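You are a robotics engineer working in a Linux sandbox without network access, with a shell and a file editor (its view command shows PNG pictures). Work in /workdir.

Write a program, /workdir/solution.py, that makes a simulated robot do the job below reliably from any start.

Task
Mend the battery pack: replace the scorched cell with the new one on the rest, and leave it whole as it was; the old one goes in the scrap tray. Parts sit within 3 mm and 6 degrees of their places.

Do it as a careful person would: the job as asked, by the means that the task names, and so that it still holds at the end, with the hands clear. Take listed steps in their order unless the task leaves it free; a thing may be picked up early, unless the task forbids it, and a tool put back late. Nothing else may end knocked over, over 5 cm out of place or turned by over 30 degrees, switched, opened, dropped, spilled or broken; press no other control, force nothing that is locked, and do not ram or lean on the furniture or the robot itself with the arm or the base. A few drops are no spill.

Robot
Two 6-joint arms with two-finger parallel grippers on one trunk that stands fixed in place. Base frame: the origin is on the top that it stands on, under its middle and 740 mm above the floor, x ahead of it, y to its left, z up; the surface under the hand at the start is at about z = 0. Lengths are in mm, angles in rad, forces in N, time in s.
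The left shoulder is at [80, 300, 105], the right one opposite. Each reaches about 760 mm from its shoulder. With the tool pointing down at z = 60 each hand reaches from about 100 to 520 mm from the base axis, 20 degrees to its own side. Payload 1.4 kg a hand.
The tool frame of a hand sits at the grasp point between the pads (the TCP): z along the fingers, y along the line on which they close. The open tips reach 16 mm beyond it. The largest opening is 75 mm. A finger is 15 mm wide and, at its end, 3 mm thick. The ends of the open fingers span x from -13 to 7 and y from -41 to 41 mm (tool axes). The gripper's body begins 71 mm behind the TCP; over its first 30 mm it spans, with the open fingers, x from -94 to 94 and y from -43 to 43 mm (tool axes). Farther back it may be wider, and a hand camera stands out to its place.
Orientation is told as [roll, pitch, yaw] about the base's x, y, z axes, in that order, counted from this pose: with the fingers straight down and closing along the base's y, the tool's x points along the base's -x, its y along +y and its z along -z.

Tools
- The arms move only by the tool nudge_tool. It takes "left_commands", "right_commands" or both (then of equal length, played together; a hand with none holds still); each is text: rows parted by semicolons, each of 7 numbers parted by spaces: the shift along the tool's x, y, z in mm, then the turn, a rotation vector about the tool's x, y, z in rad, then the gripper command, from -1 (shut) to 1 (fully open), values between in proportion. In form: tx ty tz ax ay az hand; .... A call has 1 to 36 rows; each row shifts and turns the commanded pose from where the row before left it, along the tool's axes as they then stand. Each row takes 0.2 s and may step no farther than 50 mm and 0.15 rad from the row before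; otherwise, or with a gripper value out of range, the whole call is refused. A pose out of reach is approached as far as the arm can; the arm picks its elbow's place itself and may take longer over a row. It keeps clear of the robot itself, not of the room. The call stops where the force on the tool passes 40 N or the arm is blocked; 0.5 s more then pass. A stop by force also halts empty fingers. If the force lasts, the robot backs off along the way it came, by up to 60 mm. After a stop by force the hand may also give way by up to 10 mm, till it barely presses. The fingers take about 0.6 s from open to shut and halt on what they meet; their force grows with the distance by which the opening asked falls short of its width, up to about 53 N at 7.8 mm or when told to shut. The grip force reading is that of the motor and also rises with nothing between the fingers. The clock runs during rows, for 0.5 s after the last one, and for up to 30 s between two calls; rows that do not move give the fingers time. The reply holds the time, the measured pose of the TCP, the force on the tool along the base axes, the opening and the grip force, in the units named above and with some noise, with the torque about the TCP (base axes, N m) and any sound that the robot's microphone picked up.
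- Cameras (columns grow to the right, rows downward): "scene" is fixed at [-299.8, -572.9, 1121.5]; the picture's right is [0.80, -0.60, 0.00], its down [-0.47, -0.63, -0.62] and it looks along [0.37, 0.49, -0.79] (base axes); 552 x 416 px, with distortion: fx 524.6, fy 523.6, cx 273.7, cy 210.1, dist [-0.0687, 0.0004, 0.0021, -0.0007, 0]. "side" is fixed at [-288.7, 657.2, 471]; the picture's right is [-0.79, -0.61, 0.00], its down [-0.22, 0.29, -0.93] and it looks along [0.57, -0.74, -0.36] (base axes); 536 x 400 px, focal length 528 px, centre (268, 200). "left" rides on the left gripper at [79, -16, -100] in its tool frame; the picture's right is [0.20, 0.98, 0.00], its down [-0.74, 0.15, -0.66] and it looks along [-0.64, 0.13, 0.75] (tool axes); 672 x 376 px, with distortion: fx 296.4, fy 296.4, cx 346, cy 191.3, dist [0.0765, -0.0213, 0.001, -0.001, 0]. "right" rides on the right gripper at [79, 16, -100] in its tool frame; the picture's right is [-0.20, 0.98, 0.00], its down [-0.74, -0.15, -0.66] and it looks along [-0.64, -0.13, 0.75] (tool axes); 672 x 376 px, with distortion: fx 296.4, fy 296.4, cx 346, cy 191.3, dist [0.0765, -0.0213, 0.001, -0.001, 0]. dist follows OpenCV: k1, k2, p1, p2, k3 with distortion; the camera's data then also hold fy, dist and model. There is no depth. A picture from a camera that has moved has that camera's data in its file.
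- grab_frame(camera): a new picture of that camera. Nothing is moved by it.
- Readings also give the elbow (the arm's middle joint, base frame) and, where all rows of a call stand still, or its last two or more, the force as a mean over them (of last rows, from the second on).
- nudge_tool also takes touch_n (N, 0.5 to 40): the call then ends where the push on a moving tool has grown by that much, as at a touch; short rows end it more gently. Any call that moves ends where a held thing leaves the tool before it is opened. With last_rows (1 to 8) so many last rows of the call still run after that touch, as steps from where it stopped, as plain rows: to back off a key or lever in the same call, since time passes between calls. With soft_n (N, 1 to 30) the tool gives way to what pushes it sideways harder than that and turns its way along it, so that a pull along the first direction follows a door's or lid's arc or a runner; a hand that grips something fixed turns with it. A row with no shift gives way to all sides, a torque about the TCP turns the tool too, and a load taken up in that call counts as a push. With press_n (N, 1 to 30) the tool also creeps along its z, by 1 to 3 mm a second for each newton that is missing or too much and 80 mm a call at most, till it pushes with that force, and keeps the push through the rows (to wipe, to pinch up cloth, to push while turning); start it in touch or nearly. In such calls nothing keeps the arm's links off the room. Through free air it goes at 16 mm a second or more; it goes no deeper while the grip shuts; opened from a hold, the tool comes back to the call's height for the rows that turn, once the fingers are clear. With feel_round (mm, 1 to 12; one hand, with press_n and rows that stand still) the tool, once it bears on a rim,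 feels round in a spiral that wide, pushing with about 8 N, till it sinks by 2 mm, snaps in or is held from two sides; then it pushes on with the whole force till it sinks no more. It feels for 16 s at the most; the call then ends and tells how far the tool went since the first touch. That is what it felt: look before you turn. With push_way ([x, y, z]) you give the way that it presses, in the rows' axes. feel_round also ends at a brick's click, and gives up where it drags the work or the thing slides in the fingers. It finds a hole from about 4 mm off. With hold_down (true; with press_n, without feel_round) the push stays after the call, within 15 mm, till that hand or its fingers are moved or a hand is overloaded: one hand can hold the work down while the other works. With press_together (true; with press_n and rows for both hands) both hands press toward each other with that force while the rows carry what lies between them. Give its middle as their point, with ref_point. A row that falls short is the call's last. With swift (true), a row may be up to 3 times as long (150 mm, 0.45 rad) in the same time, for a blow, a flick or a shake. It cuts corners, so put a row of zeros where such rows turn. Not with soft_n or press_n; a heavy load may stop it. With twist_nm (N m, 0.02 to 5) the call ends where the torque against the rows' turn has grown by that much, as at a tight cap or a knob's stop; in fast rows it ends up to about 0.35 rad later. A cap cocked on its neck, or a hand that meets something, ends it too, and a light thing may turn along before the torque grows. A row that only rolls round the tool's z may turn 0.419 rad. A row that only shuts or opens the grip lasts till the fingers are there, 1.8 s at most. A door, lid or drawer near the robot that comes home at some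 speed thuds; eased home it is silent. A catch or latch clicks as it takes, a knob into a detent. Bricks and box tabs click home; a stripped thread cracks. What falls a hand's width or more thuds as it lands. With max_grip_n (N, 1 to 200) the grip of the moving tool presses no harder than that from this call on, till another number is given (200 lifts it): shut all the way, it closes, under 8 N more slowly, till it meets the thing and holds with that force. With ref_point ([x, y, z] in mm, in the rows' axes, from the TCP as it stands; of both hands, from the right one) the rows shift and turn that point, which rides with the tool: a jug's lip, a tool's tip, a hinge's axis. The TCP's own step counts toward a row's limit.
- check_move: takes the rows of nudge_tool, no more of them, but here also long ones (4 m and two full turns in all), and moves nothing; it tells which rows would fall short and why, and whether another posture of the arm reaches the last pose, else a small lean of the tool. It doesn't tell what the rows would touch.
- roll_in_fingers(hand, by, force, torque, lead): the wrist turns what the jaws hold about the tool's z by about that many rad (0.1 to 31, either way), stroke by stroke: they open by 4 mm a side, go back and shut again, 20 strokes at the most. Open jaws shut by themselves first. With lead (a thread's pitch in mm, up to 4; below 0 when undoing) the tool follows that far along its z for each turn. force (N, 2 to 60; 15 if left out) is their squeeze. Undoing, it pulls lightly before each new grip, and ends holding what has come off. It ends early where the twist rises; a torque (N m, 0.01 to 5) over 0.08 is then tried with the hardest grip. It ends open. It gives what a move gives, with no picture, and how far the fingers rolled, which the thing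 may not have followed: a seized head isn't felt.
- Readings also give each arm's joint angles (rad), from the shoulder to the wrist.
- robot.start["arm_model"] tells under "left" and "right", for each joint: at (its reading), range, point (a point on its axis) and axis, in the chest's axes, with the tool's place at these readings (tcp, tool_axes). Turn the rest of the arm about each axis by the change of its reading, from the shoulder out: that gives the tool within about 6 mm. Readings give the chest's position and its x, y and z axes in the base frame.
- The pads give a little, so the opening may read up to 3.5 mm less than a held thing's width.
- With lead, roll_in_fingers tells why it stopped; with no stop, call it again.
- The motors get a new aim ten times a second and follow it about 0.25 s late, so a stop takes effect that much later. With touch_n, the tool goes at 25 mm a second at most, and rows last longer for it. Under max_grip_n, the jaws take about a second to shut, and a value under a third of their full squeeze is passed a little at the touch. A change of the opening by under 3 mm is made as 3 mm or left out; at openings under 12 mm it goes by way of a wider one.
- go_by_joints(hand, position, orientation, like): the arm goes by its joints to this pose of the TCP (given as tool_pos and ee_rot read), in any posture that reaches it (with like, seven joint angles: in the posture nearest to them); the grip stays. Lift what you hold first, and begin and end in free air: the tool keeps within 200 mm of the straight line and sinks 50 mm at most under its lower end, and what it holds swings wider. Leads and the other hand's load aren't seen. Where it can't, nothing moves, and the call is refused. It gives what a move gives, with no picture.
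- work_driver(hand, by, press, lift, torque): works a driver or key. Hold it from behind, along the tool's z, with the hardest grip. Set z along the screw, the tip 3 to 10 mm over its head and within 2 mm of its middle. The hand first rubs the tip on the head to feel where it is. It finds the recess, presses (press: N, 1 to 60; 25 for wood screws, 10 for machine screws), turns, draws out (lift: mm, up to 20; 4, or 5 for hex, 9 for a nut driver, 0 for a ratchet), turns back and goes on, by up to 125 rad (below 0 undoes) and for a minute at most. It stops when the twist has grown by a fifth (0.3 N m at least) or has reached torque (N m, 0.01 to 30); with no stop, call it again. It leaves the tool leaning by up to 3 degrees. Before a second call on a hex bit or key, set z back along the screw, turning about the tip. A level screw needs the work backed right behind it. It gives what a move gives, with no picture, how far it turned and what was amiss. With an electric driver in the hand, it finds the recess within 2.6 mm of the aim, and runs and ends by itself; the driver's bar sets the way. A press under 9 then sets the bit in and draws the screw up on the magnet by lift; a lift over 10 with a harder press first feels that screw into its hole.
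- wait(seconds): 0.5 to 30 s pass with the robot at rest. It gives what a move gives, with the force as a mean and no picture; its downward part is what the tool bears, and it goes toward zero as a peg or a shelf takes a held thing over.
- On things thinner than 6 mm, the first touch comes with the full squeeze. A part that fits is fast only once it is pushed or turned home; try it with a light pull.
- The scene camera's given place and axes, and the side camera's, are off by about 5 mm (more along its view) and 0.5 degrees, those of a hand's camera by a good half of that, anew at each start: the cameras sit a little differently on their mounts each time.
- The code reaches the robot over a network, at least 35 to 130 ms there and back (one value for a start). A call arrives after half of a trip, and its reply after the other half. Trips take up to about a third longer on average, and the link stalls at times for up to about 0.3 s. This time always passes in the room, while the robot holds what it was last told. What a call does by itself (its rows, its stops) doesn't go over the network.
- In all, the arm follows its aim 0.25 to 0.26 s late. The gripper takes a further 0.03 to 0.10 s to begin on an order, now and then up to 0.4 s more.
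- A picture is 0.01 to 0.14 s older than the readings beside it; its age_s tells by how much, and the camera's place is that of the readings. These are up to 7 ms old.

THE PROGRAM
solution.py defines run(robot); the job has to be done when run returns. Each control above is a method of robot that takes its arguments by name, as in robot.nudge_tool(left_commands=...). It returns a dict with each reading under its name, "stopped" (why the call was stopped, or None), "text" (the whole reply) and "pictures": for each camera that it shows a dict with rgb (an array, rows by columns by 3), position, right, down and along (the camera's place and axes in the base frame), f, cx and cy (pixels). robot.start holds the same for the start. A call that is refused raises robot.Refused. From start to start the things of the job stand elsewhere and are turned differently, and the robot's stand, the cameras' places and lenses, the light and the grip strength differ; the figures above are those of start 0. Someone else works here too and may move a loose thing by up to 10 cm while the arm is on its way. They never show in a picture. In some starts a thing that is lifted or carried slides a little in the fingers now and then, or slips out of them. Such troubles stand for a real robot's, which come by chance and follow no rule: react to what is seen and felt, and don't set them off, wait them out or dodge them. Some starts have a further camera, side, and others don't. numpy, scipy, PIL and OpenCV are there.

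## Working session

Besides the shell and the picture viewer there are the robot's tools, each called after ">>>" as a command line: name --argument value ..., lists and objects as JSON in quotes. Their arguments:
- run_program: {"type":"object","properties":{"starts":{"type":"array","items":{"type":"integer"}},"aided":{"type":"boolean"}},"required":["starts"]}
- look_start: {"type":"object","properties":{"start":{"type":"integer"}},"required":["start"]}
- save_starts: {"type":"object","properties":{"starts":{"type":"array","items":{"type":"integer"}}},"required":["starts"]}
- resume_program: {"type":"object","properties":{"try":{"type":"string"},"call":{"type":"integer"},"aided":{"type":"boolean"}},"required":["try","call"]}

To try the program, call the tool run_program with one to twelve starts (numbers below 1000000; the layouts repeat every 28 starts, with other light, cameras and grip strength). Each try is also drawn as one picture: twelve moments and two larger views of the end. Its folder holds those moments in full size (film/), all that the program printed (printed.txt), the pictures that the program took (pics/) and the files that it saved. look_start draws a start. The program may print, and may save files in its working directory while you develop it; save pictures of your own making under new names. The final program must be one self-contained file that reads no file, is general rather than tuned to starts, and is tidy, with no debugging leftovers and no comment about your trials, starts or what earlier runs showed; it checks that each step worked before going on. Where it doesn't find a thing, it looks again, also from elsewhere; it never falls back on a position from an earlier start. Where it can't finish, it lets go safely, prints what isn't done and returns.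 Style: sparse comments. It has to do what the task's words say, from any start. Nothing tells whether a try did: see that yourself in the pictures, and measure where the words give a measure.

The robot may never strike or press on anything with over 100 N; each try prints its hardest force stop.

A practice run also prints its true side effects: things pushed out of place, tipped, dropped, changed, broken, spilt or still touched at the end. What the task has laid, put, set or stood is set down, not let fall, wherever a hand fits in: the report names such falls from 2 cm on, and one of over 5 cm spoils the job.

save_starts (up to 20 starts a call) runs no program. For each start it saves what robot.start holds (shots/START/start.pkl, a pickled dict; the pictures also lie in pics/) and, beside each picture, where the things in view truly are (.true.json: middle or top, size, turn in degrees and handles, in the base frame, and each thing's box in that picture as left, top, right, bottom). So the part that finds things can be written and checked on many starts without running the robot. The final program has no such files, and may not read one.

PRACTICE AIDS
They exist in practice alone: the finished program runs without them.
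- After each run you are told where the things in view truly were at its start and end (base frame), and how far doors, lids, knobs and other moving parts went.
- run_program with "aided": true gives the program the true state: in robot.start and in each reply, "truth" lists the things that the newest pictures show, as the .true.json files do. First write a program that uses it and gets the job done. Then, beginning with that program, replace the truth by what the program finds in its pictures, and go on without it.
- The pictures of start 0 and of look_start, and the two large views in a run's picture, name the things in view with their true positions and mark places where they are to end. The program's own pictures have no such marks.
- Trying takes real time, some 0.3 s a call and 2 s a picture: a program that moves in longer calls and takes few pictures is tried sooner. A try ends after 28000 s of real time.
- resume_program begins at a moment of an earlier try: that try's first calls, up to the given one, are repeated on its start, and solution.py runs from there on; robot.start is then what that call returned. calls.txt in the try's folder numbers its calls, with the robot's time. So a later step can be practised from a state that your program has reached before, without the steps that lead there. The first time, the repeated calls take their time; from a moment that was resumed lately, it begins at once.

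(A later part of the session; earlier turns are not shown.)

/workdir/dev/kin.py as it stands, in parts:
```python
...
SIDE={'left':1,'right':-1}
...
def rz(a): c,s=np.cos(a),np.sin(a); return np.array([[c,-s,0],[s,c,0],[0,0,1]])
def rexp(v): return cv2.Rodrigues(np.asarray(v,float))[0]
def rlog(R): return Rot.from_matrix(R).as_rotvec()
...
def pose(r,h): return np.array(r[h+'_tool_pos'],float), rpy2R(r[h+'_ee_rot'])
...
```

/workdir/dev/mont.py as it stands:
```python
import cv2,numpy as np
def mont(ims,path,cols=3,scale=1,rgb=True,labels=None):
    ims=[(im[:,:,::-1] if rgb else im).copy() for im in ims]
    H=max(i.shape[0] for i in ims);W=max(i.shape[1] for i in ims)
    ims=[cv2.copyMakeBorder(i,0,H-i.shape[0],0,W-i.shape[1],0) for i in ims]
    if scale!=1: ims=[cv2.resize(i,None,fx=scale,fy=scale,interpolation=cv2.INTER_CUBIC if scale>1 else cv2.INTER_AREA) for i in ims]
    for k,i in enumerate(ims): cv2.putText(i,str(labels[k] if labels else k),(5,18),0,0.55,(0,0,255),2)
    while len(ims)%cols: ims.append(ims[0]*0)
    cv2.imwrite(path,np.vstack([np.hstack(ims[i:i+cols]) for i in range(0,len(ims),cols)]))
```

View /workdir/v/a.png

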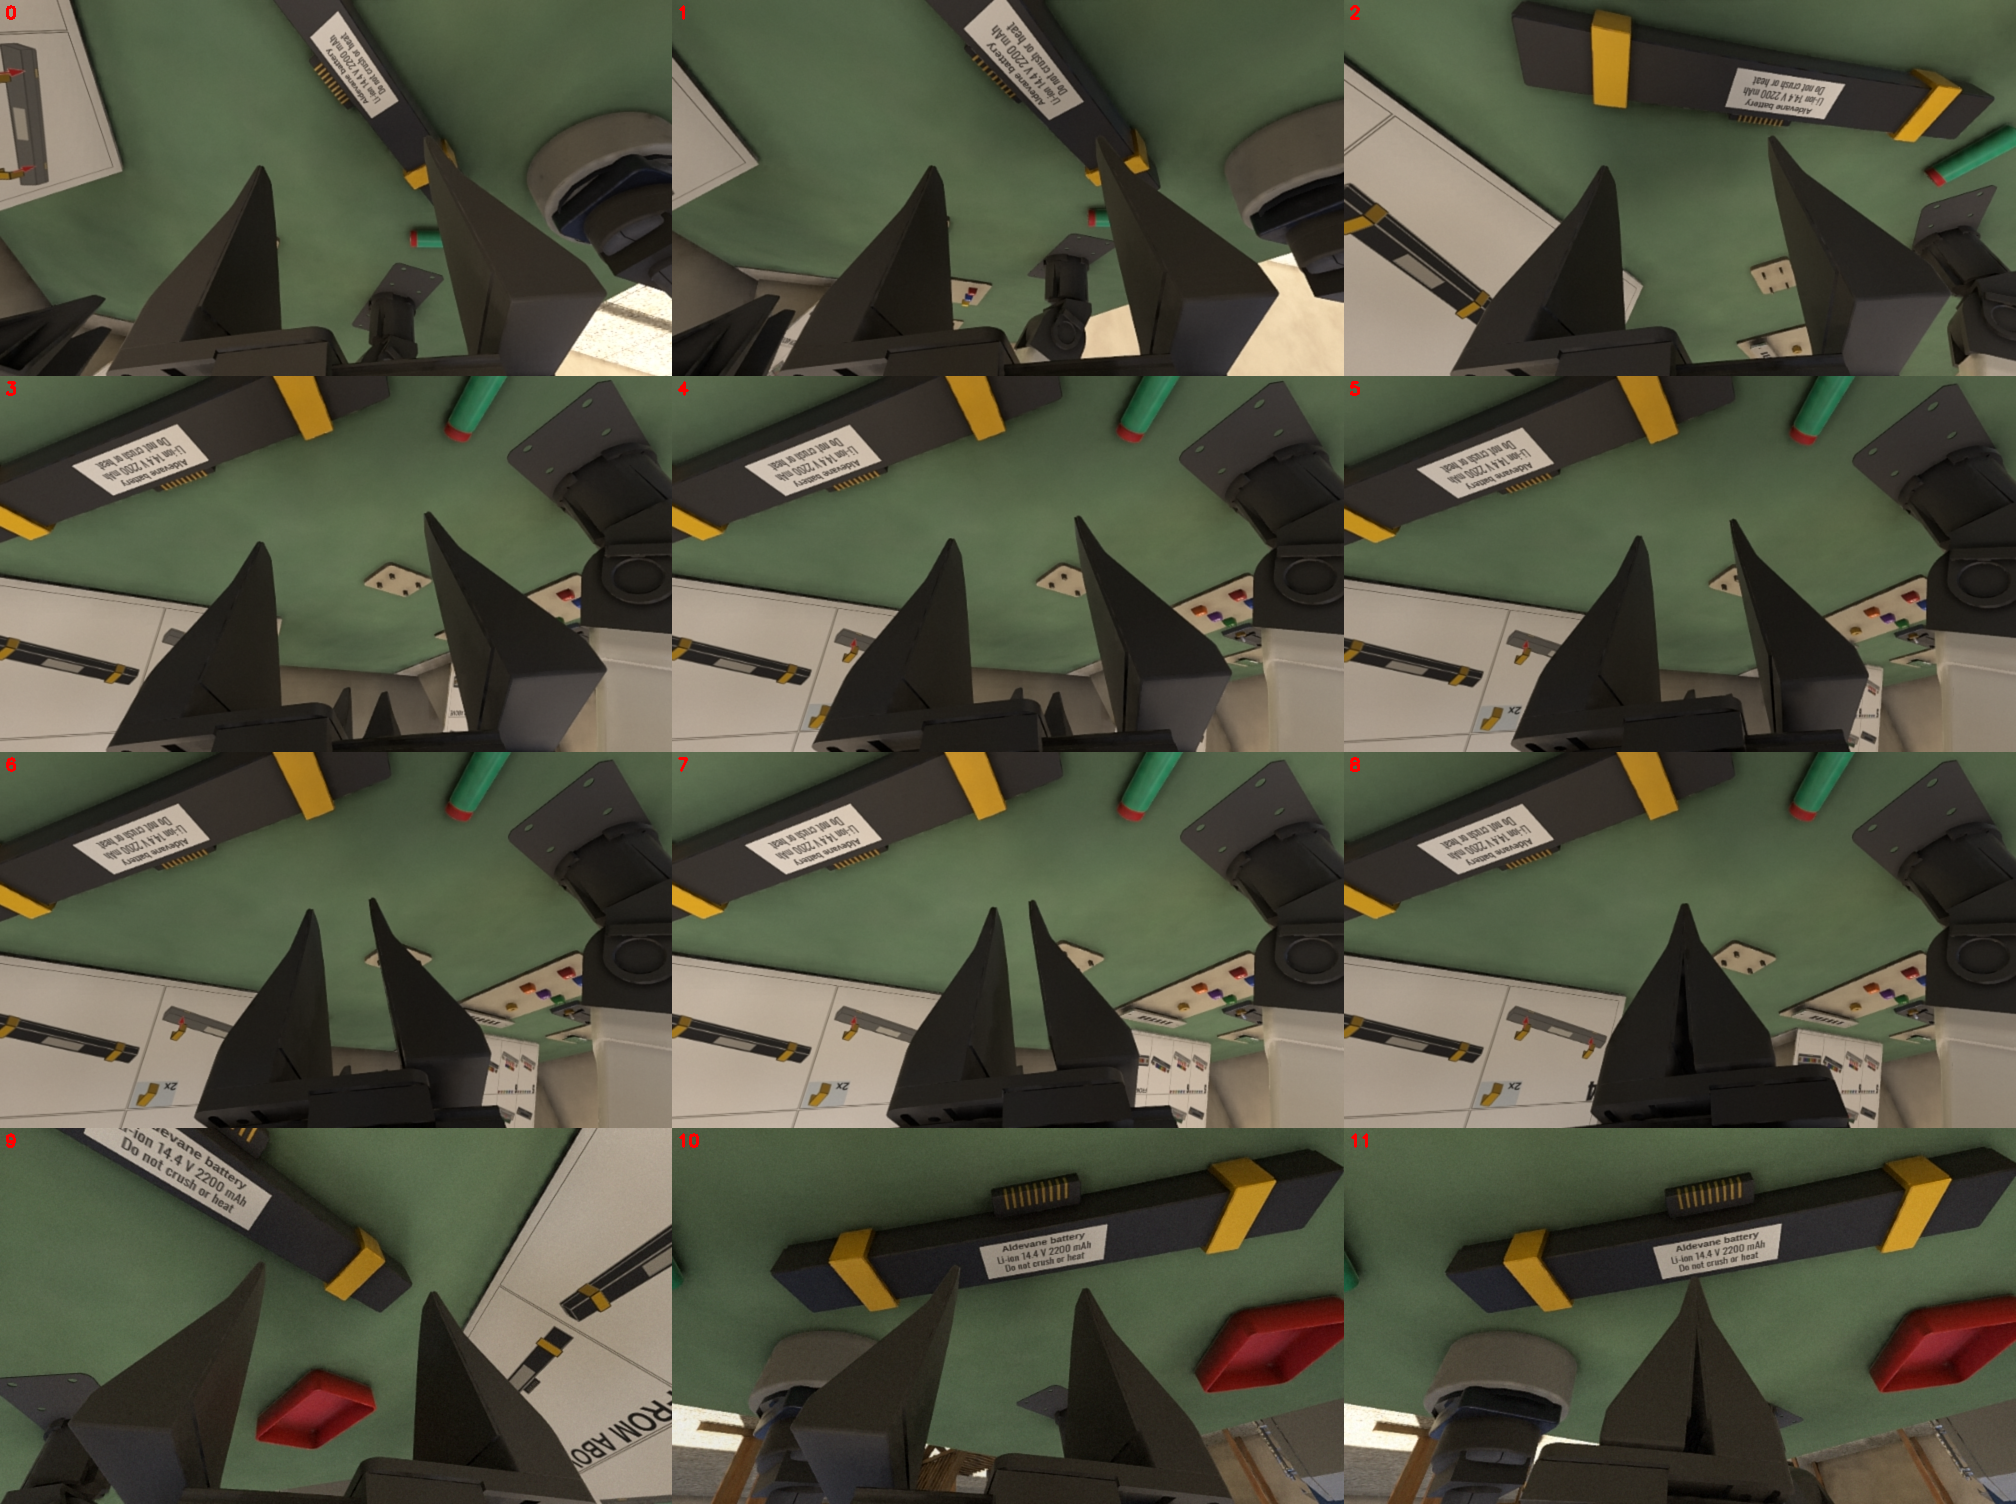

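```bash
cd /workdir; python3 -c "
import sys; sys.path.insert(0,'dev')
from mont import *; import pickle
log=pickle.load(open('runs/004_start1/log.pkl','rb'))
P=[e['pic']['rgb'] for e in log if 'pic' in e]
g=lambda im:(255*(im/255.)**0.5).astype(np.uint8)
log=pickle.load(open('runs/003_start3/log.pkl','rb'))
Q=[e['pictures']['right']['rgb'] for e in log if 'taken' in e]
mont([g(P[53][0:200,80:672]),g(Q[5][0:200,80:672]),g(P[12][0:200,80:672])],'v/a.png',1,3)
"
```

```text
(no output)
```

View /workdir/v/a.png

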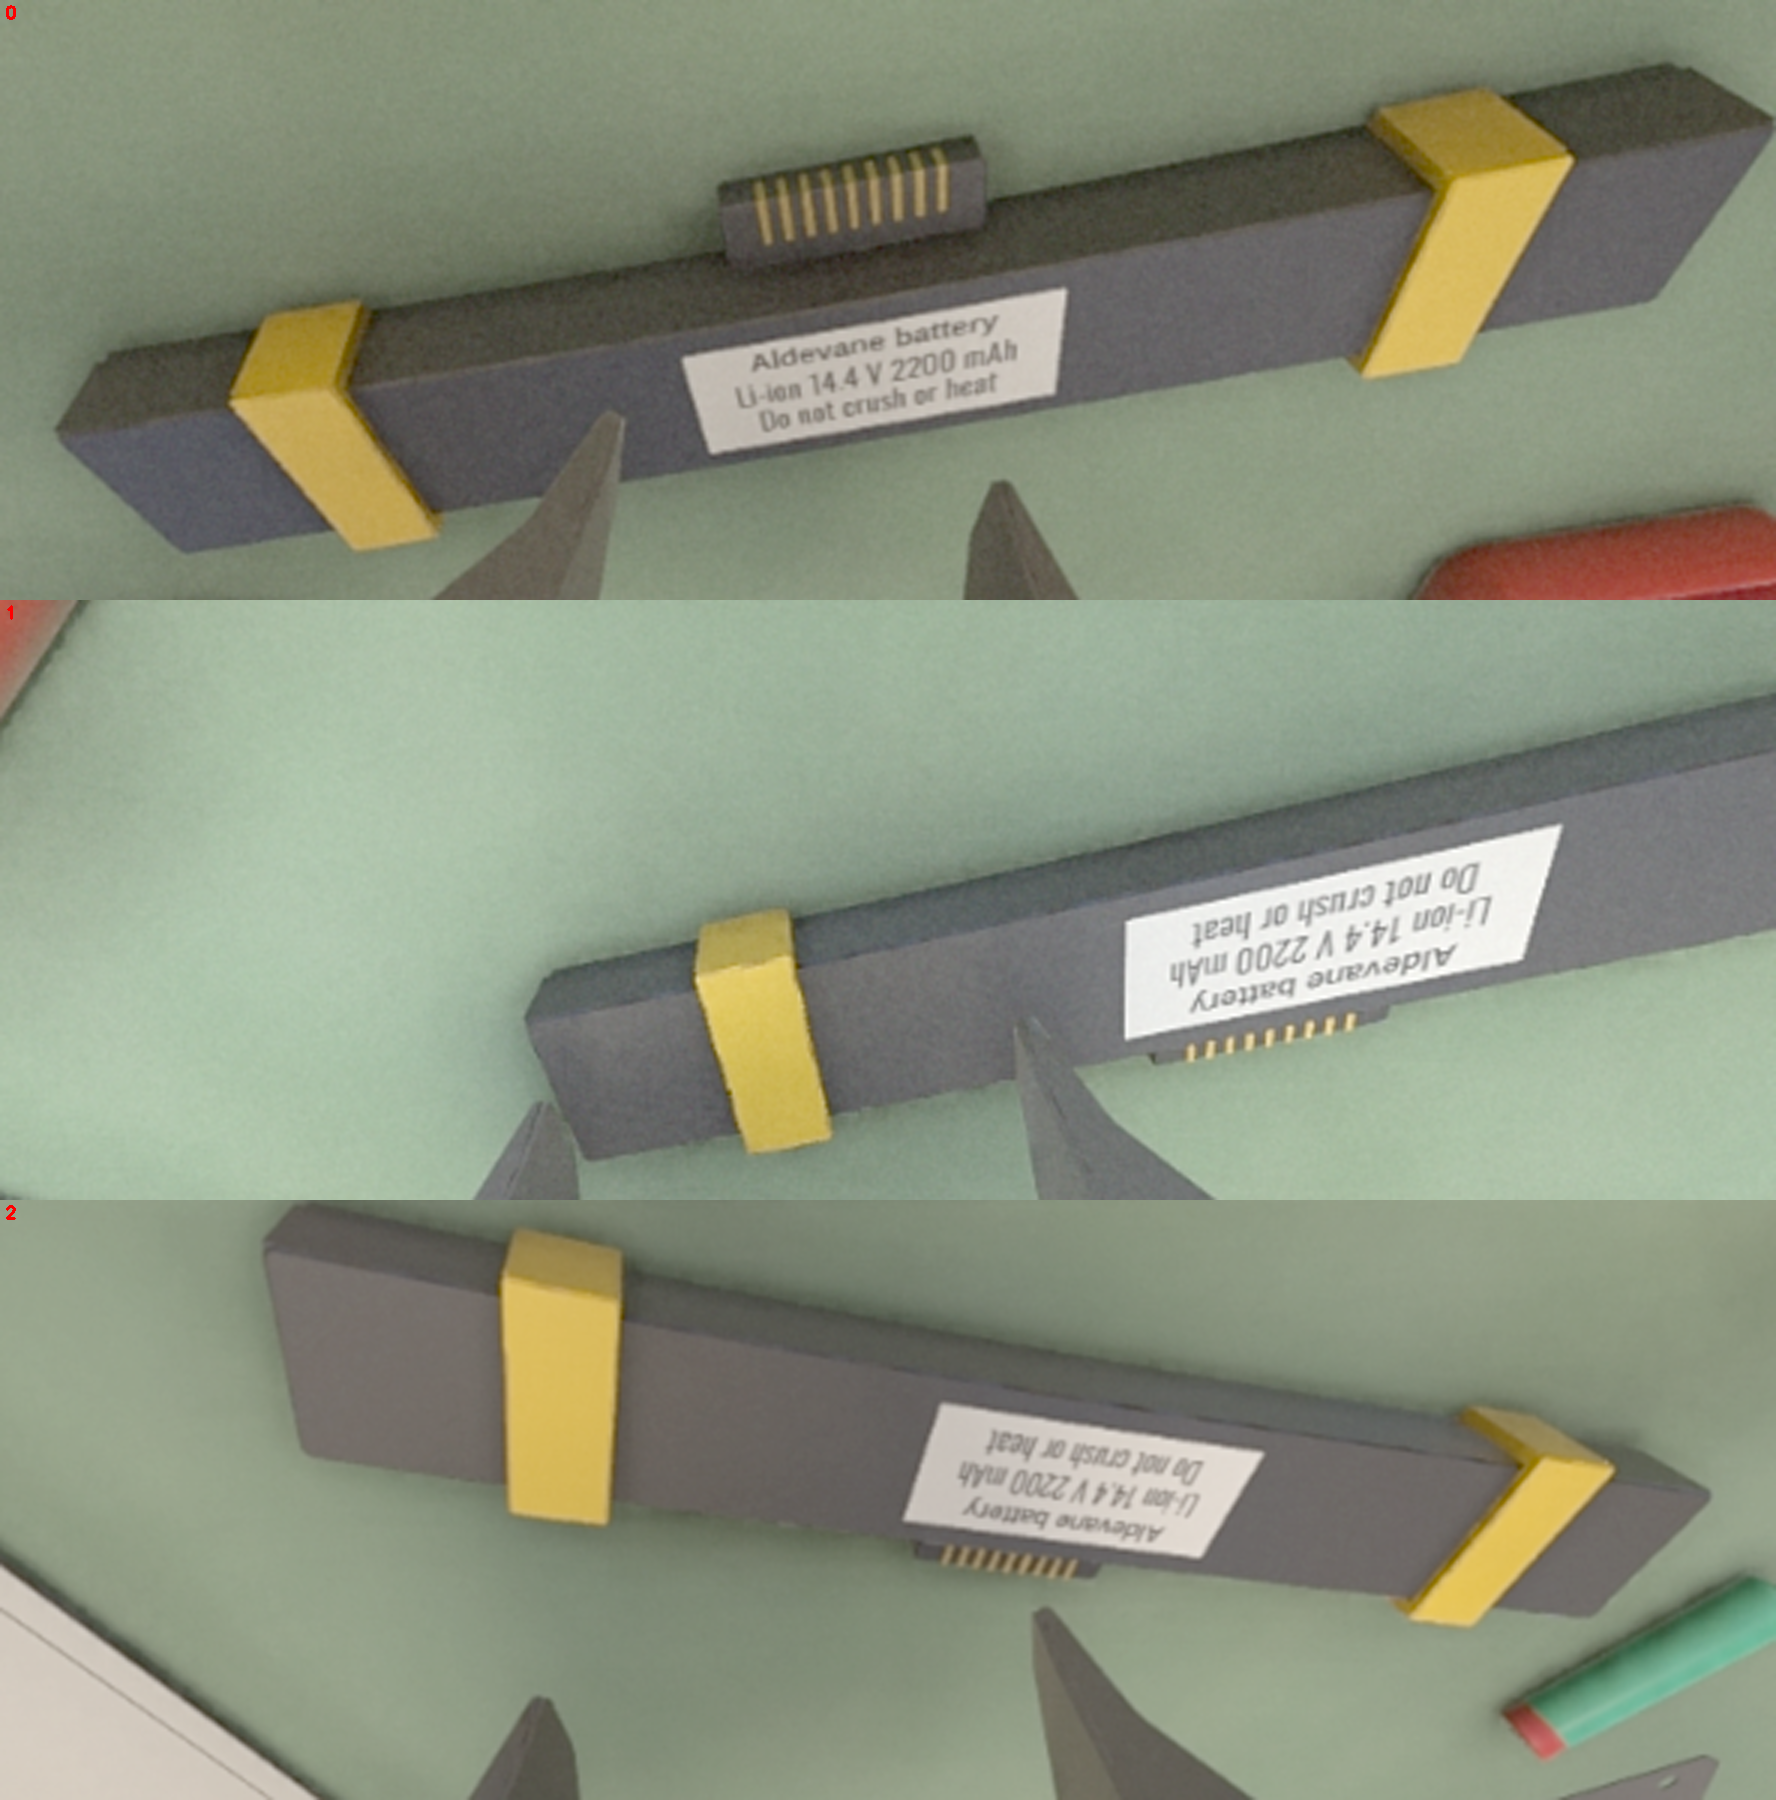

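```bash
cd /workdir; cat > dev/vis0.py <<'EOF'
from kin import *
from scipy import ndimage
def T_of(R,p):
    T=np.eye(4);T[:3,:3]=R;T[:3,3]=p;return T
def inv(T): return T_of(T[:3,:3].T,-T[:3,:3].T@T[:3,3])
def app(T,P): return np.asarray(P)@T[:3,:3].T+T[:3,3]
def twist(x): return T_of(rexp(x[3:]),x[:3])
def flat(x,y,yaw,z=0): return T_of(rz(yaw),[x,y,z])
TABLE,DARK,YELLOW,WHITE,GREEN,RED,UNKNOWN=range(7)
COL=np.array([[90,125,90],[55,52,58],[215,165,45],[200,195,190],[50,160,115],[170,45,45],[0,0,0]],float)
class View:
    def __init__(s,pic):
        s.rgb=pic['rgb']; s.h,s.w=s.rgb.shape[:2]
        s.f=np.array([pic['f'],pic.get('fy',pic['f'])]); s.c=np.array([pic['cx'],pic['cy']])-0.5
        s.dist=np.array(pic.get('dist',np.zeros(5)),float)
        U,_,V=np.linalg.svd(np.array([pic['right'],pic['down'],pic['along']]).T)
        s.T=T_of(U@V,pic['position'])
        im=cv2.GaussianBlur(s.rgb.astype(np.float32),(0,0),0.7)
        r,g,b=im[::4,::4].reshape(-1,3).T
        m=(g>1.12*r)&(g>1.12*b)&(g>35)
        s.gain=COL[0]/np.median(np.c_[r,g,b][m],0) if m.sum()>200 else np.ones(3)
        s.im=(im*s.gain).astype(np.float32)
        s.mask=np.zeros((s.h,s.w),bool)
    def project(s,Pc):
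        z=np.maximum(Pc[...,2],1e-3); x=Pc[...,0]/z; y=Pc[...,1]/z
        r2=np.minimum(x*x+y*y,2.2); k1,k2,p1,p2,k3=s.dist
        k=1+r2*(k1+r2*(k2+r2*k3))
        return np.stack([x*k+2*p1*x*y+p2*(r2+2*x*x),y*k+p1*(r2+2*y*y)+2*p2*x*y],-1)*s.f+s.c
    def rays(s,uv):
        uv=np.asarray(uv,float); d=np.concatenate([(uv-s.c)/s.f,np.ones(uv.shape[:-1]+(1,))],-1)
        for _ in range(6): d[...,:2]+=(uv-s.project(d))/s.f*0.95
        return d
    def sample(s,uv,im=None):
        im=s.im if im is None else im
        sh=uv.shape[:-1]; uv=uv.reshape(-1,1,2).astype(np.float32)
        out=np.concatenate([cv2.remap(im,uv[i:i+30000],None,cv2.INTER_LINEAR,borderMode=cv2.BORDER_REPLICATE) for i in range(0,len(uv),30000)])
        return out.reshape(sh+im.shape[2:])
    def inside(s,uv,m=3): return (uv[...,0]>m)&(uv[...,0]<s.w-1-m)&(uv[...,1]>m)&(uv[...,1]<s.h-1-m)
def box(x0,x1,y0,y1,z0,z1,mat): return ('box',np.array([x0,y0,z0],float),np.array([x1,y1,z1],float),mat)
def cast(prims,o,d):
    """prims: list of (T_cam_body^-1, prim)"""
    best=np.full(len(d),np.inf); idx=np.full(len(d),-1)
    for i,(Ti,pr) in enumerate(prims):
        oo=Ti[:3,3]; dd=d@Ti[:3,:3].T; dd=np.where(abs(dd)<1e-9,1e-9,dd)
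        t0=(pr[1]-oo)/dd;t1=(pr[2]-oo)/dd
        tn=np.minimum(t0,t1).max(1);tf=np.maximum(t0,t1).min(1)
        hit=(tn<=tf)&(tn>0)&(tn<best); best[hit]=tn[hit]; idx[hit]=i
    return idx,best
def edge_points(pr,step=3):
    lo,hi=pr[1],pr[2];P=[];D=[];K=[]
    for a in range(3):
        L=hi[a]-lo[a]
        if L<3: continue
        n=max(2,int(L/step)) if L<100 else int(L/step/2); t=lo[a]+1.2+(L-2.4)*(np.arange(n)+.5)/n
        b,c=(a+1)%3,(a+2)%3
        for ib in (0,1):
            for ic in (0,1):
                if hi[2]-lo[2]<0.5 and ((b==2 and ib==0) or (c==2 and ic==0)): continue
                p=np.zeros((n,3));p[:,a]=t;p[:,b]=(lo,hi)[ib][b];p[:,c]=(lo,hi)[ic][c]
                P.append(p);D.append(np.tile(np.eye(3)[a],(n,1)));K.append(np.tile([a,ib,ic],(n,1)))
    return np.vstack(P),np.vstack(D),np.vstack(K)
def edges(v,Tc,bodies,step=3):
    prims=[(inv(inv(Tc)@T),pr) for T,m in bodies for pr in m]; owner=[i for i,(T,m) in enumerate(bodies) for pr in m]
    mats=np.array([pr[-1] for _,pr in prims]+[TABLE])
    P=[];Pc=[];Dc=[];I=[];K=[]
    for i,(Ti,pr) in enumerate(prims):
        p,d,k=edge_points(pr,step);T=inv(Ti);P.append(p);Pc.append(app(T,p));Dc.append(d@T[:3,:3].T);I+=[i]*len(p);K.append(k)
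    P,Pc,Dc,K=map(np.vstack,(P,Pc,Dc,K));I=np.array(I)
    uv=v.project(Pc); t=v.project(Pc+0.1*Dc)-uv; t/=np.linalg.norm(t,axis=1,keepdims=True)+1e-12
    n=t[:,::-1]*[1,-1]
    ok=v.inside(uv)&(Pc[:,2]>15)
    ok[ok]&=~v.mask[uv[ok,1].astype(int),uv[ok,0].astype(int)]
    P,Pc,uv,n,I,K=P[ok],Pc[ok],uv[ok],n[ok],I[ok],K[ok]
    hit=[cast(prims,None,v.rays(uv+k*n)) for k in (-2.5,-0.15,0.15,2.5)]
    m=[mats[h[0]] for h in hit]
    own=((hit[1][0]==I)&(abs(hit[1][1]-Pc[:,2])<1.5))|((hit[2][0]==I)&(abs(hit[2][1]-Pc[:,2])<1.5))
    ok=own&(m[1]!=m[2])&(m[0]==m[1])&(m[2]==m[3])&(m[1]!=UNKNOWN)&(m[2]!=UNKNOWN)
    return dict(P=P[ok],uv=uv[ok],n=n[ok],body=np.array(owner)[I[ok]],a=m[1][ok],b=m[2][ok],prim=I[ok],K=K[ok])
def measure(v,E,L):
    s=np.arange(-L-2,L+2.01,0.5)
    prof=np.sqrt(np.maximum(v.sample(E['uv'][:,None]+s[None,:,None]*E['n'][:,None]),0))
    e=np.sqrt(COL[E['b']])-np.sqrt(COL[E['a']]); en=np.linalg.norm(e,axis=1); e=e/en[:,None]
    D=prof[:,4:]-prof[:,:-4]; sc=np.einsum('nsk,nk->ns',D,e); s=s[2:-2]
    cos=sc/(np.linalg.norm(D,axis=2)+1e-6)
    w=np.minimum(sc,0.8*en[:,None])*np.clip((cos-0.5)/0.3,0,1)*np.exp(-0.5*(s/L)**2)
    peak=np.zeros_like(sc,bool); peak[:,1:-1]=(sc[:,1:-1]>=sc[:,:-2])&(sc[:,1:-1]>sc[:,2:])
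    w=w*peak; k=np.clip(w.argmax(1),1,len(s)-2); i=np.arange(len(k))
    a,b,c=sc[i,k-1],sc[i,k],sc[i,k+1]
    off=s[k]+0.5*np.clip(0.5*(a-c)/np.minimum(a-2*b+c,-1e-6),-1,1)
    return off,w[i,k]>0.15*en
def draw(v,Tc,bodies,sc=2,E=None):
    im=cv2.resize(v.rgb,None,fx=sc,fy=sc,interpolation=cv2.INTER_CUBIC)
    E=edges(v,Tc,bodies) if E is None else E
    for u in E['uv']: cv2.circle(im,tuple(np.round(((u+.5)*sc-.5)*8).astype(int)),8,(255,0,255),-1,cv2.LINE_AA,3)
    return im
def fit_cam(v,Tc,bodies,Ls=(25,15,8,4,2.5,2),sig=(15,.1)):
    T0=Tc.copy(); W=np.r_[[1/sig[0]]*3,[1/sig[1]]*3]; x=np.zeros(6)
    for L in Ls:
        Tc=T0@twist(x);E=edges(v,Tc,bodies)
        if len(E['uv'])<10: return Tc,E,0,None
        off,ok=measure(v,E,L)
        Pw=np.array([app(bodies[b][0],p) for b,p in zip(E['body'],E['P'])])[ok]
        tgt=(E['uv']+off[:,None]*E['n'])[ok];n=E['n'][ok]
        f=lambda x:((v.project(app(inv(T0@twist(x)),Pw))-tgt)*n).sum(1)
        for it in range(6):
            r=f(x);J=np.array([(f(x+d)-r)/d.sum() for d in np.diag([1e-2]*3+[1e-4]*3)]).T
            c=max(0.4,L*0.5*0.7**it); w=1/(1+(r/c)**2)/max(c,1)**2
            H=J.T@(J*w[:,None])+np.diag(W**2)
            x=x-np.linalg.solve(H,J.T@(w*r)+W**2*x)
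    r=f(x);E['ok']=ok;E['r']=r;E['tgt']=tgt
    return T0@twist(x),E,(abs(r)<1).sum()/len(ok),H
def clip_model(): return [box(-9,9,-20.5,20.5,25,28,YELLOW),box(-9,9,-20.5,-17.5,2,28,YELLOW),box(-9,9,17.5,20.5,2,28,YELLOW)]
def pack_bodies(T):
    return [(T,[box(-148,148,-17,17,0,25,DARK),box(-30,30,-13,13,25,25.1,WHITE),box(-22,22,17,30,0,9,DARK)]),(T@flat(104,0,0),clip_model()),(T@flat(-104,0,0),clip_model())]
def finger_mask(v,h):
    m=np.zeros((v.h,v.w),np.uint8)
    P=[np.array([[262,158],[275,180],[288,330],[335,320],[345,340],[465,335],[440,250],[415,150],[425,128],[480,195],[570,235],[615,290],[560,376],[80,376],[130,290],[215,215]])]
    if h=='left': P=[np.c_[692-P[0][:,0],P[0][:,1]]]
    cv2.fillPoly(m,P,1); v.mask=cv2.dilate(m,np.ones((9,9),np.uint8))>0
EOF
cat > dev/t1.py <<'EOF'
import sys; sys.path.insert(0,'dev')
from vis0 import *; from mont import *
np.set_printoptions(precision=2,suppress=True,linewidth=220)
log=pickle.load(open('runs/004_start1/log.pkl','rb'))
B=pack_bodies(flat(217.4,-20,np.arctan2(-118,171)))
ims=[];out=[]
for h in ('right','left'):
  L=[e for e in log[1:] if e['h']==h and 'pic' in e][:24]
  for e in L:
    v=View(e['pic']);finger_mask(v,h)
    best=None
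    for d in ([0,0],[.05,0],[-.05,0],[0,.05],[0,-.05]):
        res=fit_cam(v,v.T@twist(np.r_[0,0,0,d,0]),B)
        if best is None or res[2]>best[2]: best=res
        if best[2]>0.75: break
    Tc,E,q,H=best
    Tt=T_of(*pose(e['r'],h)[::-1]); Tt2=Tc@inv(v.T)@Tt
    print(h,round(q,2),len(E['uv']),Tt2[:3,3]-Tt[:3,3],np.degrees(rlog(Tt2[:3,:3]@Tt[:3,:3].T)),np.sqrt(np.diag(np.linalg.inv(H)))*[1,1,1,57,57,57],np.median(abs(E['r'])).round(2))
    ims.append(draw(v,Tc,B,1)); out.append((h,e['r'],Tc,v.T,q,H,E))
pickle.dump(out,open('dev/t1.pkl','wb'))
mont(ims[:6]+ims[24:30],'v/a.png',3)
EOF
time python3 dev/t1.py
```

```text
right 0.67 176 [ 1.12  4.68 -3.3 ] [ 4.86 -1.69 -0.2 ] [1.09 1.38 0.36 0.41 0.26 0.12] 0.54
right 0.62 114 [-1.66 -0.69  6.33] [ 4.97 -1.72 -0.58] [2.96 3.13 1.28 0.78 0.7  0.43] 0.19
right 0.64 217 [-9.59 15.62 -2.56] [ 2.24 -2.58 -1.27] [1.52 1.66 0.71 0.51 0.3  0.2 ] 0.4
right 0.76 139 [-6.31 13.66 -3.35] [ 2.85 -0.03 -0.72] [2.81 2.38 1.9  0.62 0.67 0.33] 0.27
right 0.66 126 [-1.71  5.25  9.72] [ 2.04  0.32 -0.35] [3.99 3.89 1.21 0.87 0.8  0.54] 0.23
right 0.72 233 [-12.45   7.86   0.01] [ 4.51 -2.87 -0.77] [1.8  2.   1.   0.47 0.38 0.19] 0.41
right 0.74 118 [-2.05  0.68  4.76] [ 5.53 -1.67 -0.64] [1.66 1.86 0.71 0.59 0.49 0.27] 0.19
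right 0.68 151 [-1.46  1.34  7.64] [ 3.37 -1.95 -1.2 ] [1.04 2.14 0.69 0.6  0.23 0.34] 0.22
right 0.74 155 [-14.75   9.99   6.47] [ 4.54 -3.31 -0.91] [2.42 2.47 1.96 0.58 0.51 0.32] 0.28
right 0.78 67 [-7.03 13.4   5.12] [ 1.54 -3.52 -0.65] [6.62 4.44 2.3  1.04 1.43 0.93] 0.11
right 0.57 125 [ 2.45  3.88 11.35] [ 7.04  1.87 -0.7 ] [5.7  5.   1.13 1.04 1.   1.  ] 0.2
right 0.71 113 [-7.71 11.51 18.53] [ 2.01 -2.04 -1.76] [6.69 4.29 1.48 0.85 1.32 0.83] 0.31
right 0.72 294 [-4.66  9.13 -1.8 ] [ 2.97 -2.63 -1.42] [0.56 1.45 0.53 0.44 0.11 0.12] 0.38
right 0.74 133 [3.46 4.08 8.15] [-1.05  0.52 -1.22] [1.29 1.13 0.65 0.32 0.35 0.34] 0.27
right 0.52 136 [2.38 0.26 5.4 ] [ 6.44 -0.2   0.43] [2.08 3.24 0.97 0.82 0.46 0.42] 0.37
right 0.93 69 [-10.62  10.51   0.58] [ 3.51  0.01 -1.29] [5.1  3.44 2.41 0.92 0.96 0.92] 0.21
right 0.58 139 [-13.98  10.43   7.63] [ 4.2  -5.42 -1.16] [1.83 2.46 0.88 0.61 0.42 0.44] 0.33
right 0.72 117 [2.7  6.03 7.33] [ 0.94  0.5  -0.84] [2.9  2.43 0.9  0.69 0.71 0.58] 0.28
right 0.83 162 [-15.17  13.22   5.92] [ 4.06 -4.31 -1.2 ] [0.76 1.08 0.48 0.36 0.21 0.19] 0.26
right 0.75 144 [-6.07  2.66  9.58] [ 2.83 -2.44 -2.4 ] [0.98 1.61 0.69 0.55 0.29 0.17] 0.39
right 0.48 177 [-10.83  -1.28   5.63] [ 9.27 -4.27 -0.68] [1.91 2.3  1.27 0.51 0.4  0.38] 0.34
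right 0.75 101 [-9.63 15.87  7.51] [ 1.35 -3.12  0.12] [5.07 4.59 2.9  0.82 0.94 0.97] 0.25
right 0.66 278 [-11.04  12.17  -2.91] [ 4.4  -3.52 -1.6 ] [0.74 1.16 0.56 0.37 0.2  0.1 ] 0.35
right 0.66 182 [-13.11   9.66   3.62] [ 4.94 -1.48 -0.7 ] [1.11 1.27 1.11 0.35 0.31 0.16] 0.36
left 0.83 269 [15.6   7.56 -3.64] [ 2.37 -1.74 -6.44] [1.91 2.17 0.95 0.53 0.33 0.22] 0.39
left 0.74 303 [13.08  3.2  -4.3 ] [ 3.94 -3.16 -6.32] [0.96 1.73 0.93 0.5  0.16 0.11] 0.4
left 0.52 171 [-4.18 13.21  0.88] [ 4.22 -2.47 -6.7 ] [3.59 4.27 1.38 0.94 0.69 0.78] 0.16
left 0.36 160 [-0.04 -0.52 11.44] [11.21 -2.76 -0.06] [4.76 3.09 2.09 0.83 1.09 0.92] 0.47
left 0.78 242 [15.31  6.13 -3.69] [ 3.61 -1.69 -6.1 ] [0.99 1.22 0.23 0.36 0.21 0.18] 0.55
left 0.78 250 [11.4   6.3  -2.36] [ 3.57 -2.4  -5.85] [2.13 2.35 0.82 0.54 0.37 0.28] 0.36
left 0.53 174 [ 2.77 12.86 -1.43] [ 5.22 -2.26 -6.76] [1.93 0.92 0.73 0.27 0.53 0.63] 0.44
left 0.77 115 [ 9.23  6.69 -1.54] [ 5.2  -3.06 -4.98] [3.01 1.88 1.13 0.51 0.65 0.64] 0.24
left 0.79 82 [ 4.26  9.22 -0.18] [ 4.81 -3.   -6.96] [5.1  4.01 1.96 0.8  1.02 0.87] 0.17
left 0.73 136 [ 1.89 12.43  0.61] [ 5.78 -1.68 -7.14] [1.29 1.28 0.87 0.39 0.38 0.3 ] 0.32
left 0.59 148 [ 2.72 13.69  5.18] [ 4.48 -0.76 -6.91] [3.62 1.78 1.38 0.49 0.88 0.83] 0.26
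left 0.78 104 [ 3.08 11.25  4.68] [ 4.57 -2.07 -6.09] [2.84 2.33 0.71 0.55 0.62 0.61] 0.25
left 0.74 271 [16.15  5.12 -2.06] [ 3.69 -0.56 -6.62] [1.12 1.43 0.43 0.38 0.22 0.16] 0.42
left 0.82 73 [7.27 7.09 3.38] [ 5.74 -2.11 -6.83] [6.35 2.6  1.98 0.61 1.4  1.08] 0.2
left 0.61 204 [18.43 10.38 -2.41] [ 2.06  0.78 -7.03] [2.32 1.36 0.44 0.34 0.57 0.55] 0.31
left 0.58 137 [3.27 9.41 0.39] [ 4.25 -3.2  -6.86] [3.75 2.22 1.09 0.54 0.91 0.78] 0.51
left 0.79 303 [13.32  6.25 -5.85] [ 2.73 -2.4  -5.85] [0.85 1.35 0.51 0.39 0.16 0.11] 0.6
left 0.72 269 [ 9.78  3.59 -2.58] [ 4.19 -3.12 -5.85] [0.92 1.44 0.59 0.44 0.21 0.09] 0.4
left 0.88 125 [ 5.85  4.28 -3.57] [ 4.16 -4.04 -5.71] [3.51 2.42 1.99 0.69 0.73 0.58] 0.2
left 0.62 225 [18.08 11.28 -2.02] [ 3.15 -1.18 -6.33] [1.55 0.93 0.55 0.23 0.33 0.46] 0.33
left 0.65 168 [ 2.68 14.41 -1.51] [ 5.21 -3.97 -5.81] [3.55 1.78 1.72 0.32 0.61 1.04] 0.27
left 0.65 249 [13.09  3.28 -1.27] [ 5.43 -3.05 -5.69] [1.36 1.57 0.52 0.46 0.25 0.26] 0.48
left 0.46 127 [-3.57  9.29  5.57] [ 7.45 -2.62 -3.  ] [2.6  1.45 1.02 0.32 0.56 0.77] 0.34
left 0.74 297 [12.85  5.32 -5.84] [ 2.46 -2.69 -5.89] [0.7  1.07 0.37 0.35 0.15 0.07] 0.55
real	0m18.153s
user	0m16.942s
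sys	0m0.331s
```

View /workdir/v/a.png

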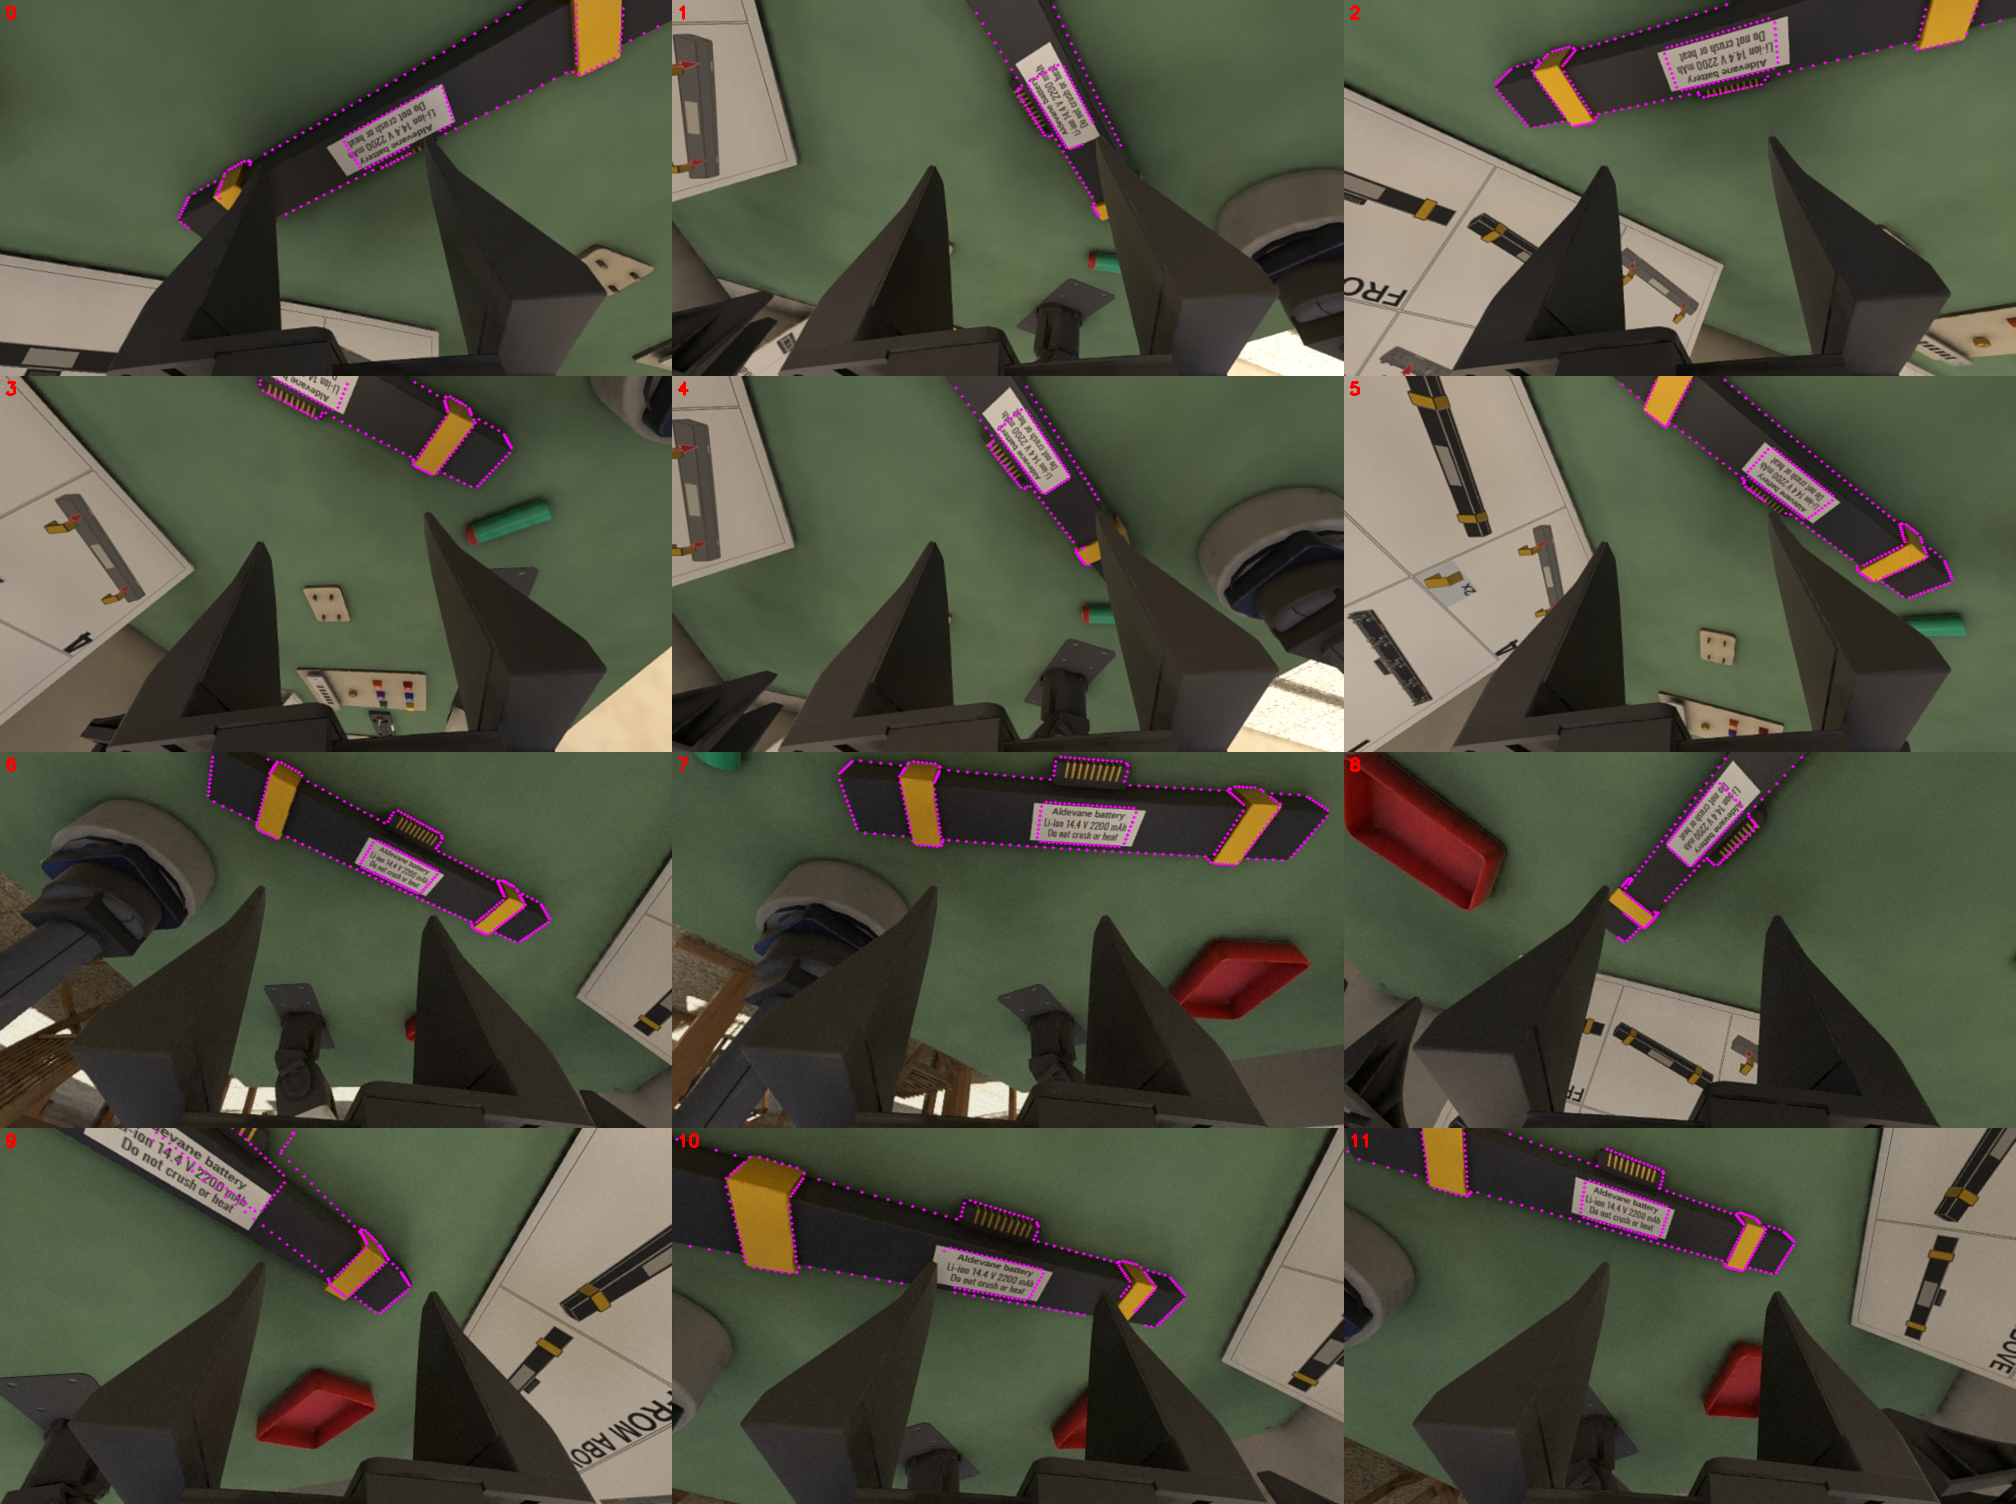

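```bash
cd /workdir; cat > dev/t2.py <<'EOF'
import sys; sys.path.insert(0,'dev')
from vis0 import *; from mont import *
from scipy.optimize import least_squares
from scipy.sparse import lil_matrix
np.set_printoptions(precision=2,suppress=True,linewidth=220)
log=pickle.load(open('runs/004_start1/log.pkl','rb'))
T=flat(217.4,-20,np.arctan2(-118,171))
names='L W H lx ly cx cy cz kx kw ky kyi kz0 kz1 z0'.split()
g=np.array([148,17,25,35,13,22,30,9,104,9,20.5,17.5,2,28,0.])
def bodies(g):
    L,W,H,lx,ly,cx,cy,cz,kx,kw,ky,kyi,kz0,kz1,z0=g
    cl=[box(-kw,kw,-ky,ky,H,kz1,YELLOW),box(-kw,kw,-ky,-kyi,kz0,kz1,YELLOW),box(-kw,kw,kyi,ky,kz0,kz1,YELLOW)]
    return [(T,[box(-L,L,-W,W,z0,H,DARK),box(-lx,lx,-ly,ly,H,H+.1,WHITE),box(-cx,cx,W,cy,z0,cz,DARK)]),(T@flat(kx,0,0),cl),(T@flat(-kx,0,0),cl)]
old=pickle.load(open('dev/t1.pkl','rb'))
V=[]
for h in ('right','left'):
  for e in [e for e in log[1:] if e['h']==h and 'pic' in e][:24]:
    v=View(e['pic']);finger_mask(v,h);V.append((h,e,v))
Tcs=[o[2] for o in old]
corr={h:np.median([rlog((o[2]@inv(o[3]))[:3,:3]) for o in old if o[0]==h],0) for h in SIDE}
for it in range(3):
    B=bodies(g);obs=[];out=[]
    for i,(h,e,v) in enumerate(V):
        res=fit_cam(v,Tcs[i],B,(8,4,2.5,2))
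        if it==0:
            Tt=T_of(*pose(e['r'],h)[::-1]); T2=T_of(rexp(corr[h])@Tt[:3,:3],Tt[:3,3]+([-6,8,4] if h=='right' else [8,8,0]))@inv(Tt)@v.T
            r2=fit_cam(v,T2,B)
            if r2[2]>res[2]: res=r2
        Tcs[i]=res[0];E=res[1];obs.append(E);out.append((h,e['r'],res[0],v.T,res[2],res[3],E))
    print(np.array([o[4] for o in out]))
    def pts(g,E):
        B=bodies(g);pr=[(Tb,p) for Tb,m in B for p in m];P=E['P'].copy();o=np.zeros_like(P)
        for k,(Tb,p) in enumerate(pr):
            m=E['prim']==k;K=E['K'][m];Q=P[m];lh=np.array([p[1],p[2]]);i=np.arange(len(Q))
            b,c=(K[:,0]+1)%3,(K[:,0]+2)%3
            Q[i,b]=lh[K[:,1],b];Q[i,c]=lh[K[:,2],c];o[m]=app(Tb,Q)
        return o[E['ok']]
    Hs=np.zeros((len(g),len(g)));bs=np.zeros(len(g))
    for (h,e,v),Tc,E,o in zip(V,Tcs,obs,out):
        if o[4]<.7: continue
        f=lambda g,x:((v.project(app(inv(Tc@twist(x)),pts(g,E)))-E['tgt'])*E['n'][E['ok']]).sum(1)
        r=f(g,np.zeros(6));Jg=np.array([(f(g+d,np.zeros(6))-r)/.01 for d in np.eye(len(g))*.01]).T
        Jx=np.array([(f(g,d)-r)/d.sum() for d in np.diag([1e-2]*3+[1e-4]*3)]).T
        w=1/np.sqrt(1+(r/.7)**2);r=r*w;Jg*=w[:,None];Jx*=w[:,None]
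        Q=np.linalg.qr(Jx)[0];Jg-=Q@(Q.T@Jg);Hs+=Jg.T@Jg;bs+=Jg.T@r
    pr=np.ones(len(g))*.1;pr[[2,8]]=1e6
    g=g-np.linalg.solve(Hs+np.diag(pr),bs);print(dict(zip(names,g.round(2).tolist())))
pickle.dump(out,open('dev/t2.pkl','wb'))
EOF
time python3 dev/t2.py
```

```text
[0.72 0.66 0.68 0.82 0.72 0.77 0.73 0.67 0.75 0.76 0.68 0.6  0.8  0.67 0.61 0.96 0.57 0.66 0.81 0.84 0.54 0.74 0.68 0.71 0.88 0.79 0.52 0.8  0.74 0.82 0.51 0.8  0.74 0.65 0.58 0.7  0.74 0.85 0.68 0.65 0.83 0.73 0.94
 0.68 0.58 0.71 0.59 0.79]
{'L': 147.41, 'W': 16.85, 'H': 25.0, 'lx': 35.23, 'ly': 12.49, 'cx': 22.68, 'cy': 29.93, 'cz': 8.85, 'kx': 104.0, 'kw': 8.83, 'ky': 20.36, 'kyi': 16.94, 'kz0': 2.85, 'kz1': 28.21, 'z0': 0.7}
[0.88 0.7  0.81 0.85 0.66 0.78 0.8  0.75 0.78 0.77 0.68 0.71 0.8  0.68 0.7  0.96 0.65 0.76 0.85 0.9  0.64 0.77 0.82 0.84 0.9  0.9  0.59 0.87 0.92 0.88 0.61 0.87 0.78 0.78 0.6  0.7  0.88 0.79 0.75 0.68 0.91 0.94 0.96
 0.75 0.74 0.81 0.63 0.89]
{'L': 147.2, 'W': 16.77, 'H': 25.0, 'lx': 35.26, 'ly': 12.36, 'cx': 23.03, 'cy': 29.84, 'cz': 9.11, 'kx': 104.0, 'kw': 8.77, 'ky': 20.3, 'kyi': 16.75, 'kz0': 2.89, 'kz1': 28.23, 'z0': 0.68}
[0.89 0.68 0.82 0.85 0.68 0.79 0.86 0.79 0.79 0.86 0.67 0.71 0.79 0.75 0.71 0.96 0.67 0.79 0.86 0.9  0.68 0.77 0.79 0.86 0.9  0.91 0.6  0.87 0.93 0.88 0.62 0.89 0.78 0.79 0.64 0.71 0.87 0.79 0.78 0.74 0.93 0.94 0.96
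 0.78 0.74 0.84 0.64 0.9 ]
{'L': 147.11, 'W': 16.74, 'H': 25.0, 'lx': 35.24, 'ly': 12.31, 'cx': 23.22, 'cy': 29.8, 'cz': 9.38, 'kx': 104.0, 'kw': 8.72, 'ky': 20.29, 'kyi': 16.65, 'kz0': 2.87, 'kz1': 28.23, 'z0': 0.61}
real	0m15.731s
user	0m15.558s
sys	0m0.328s
```

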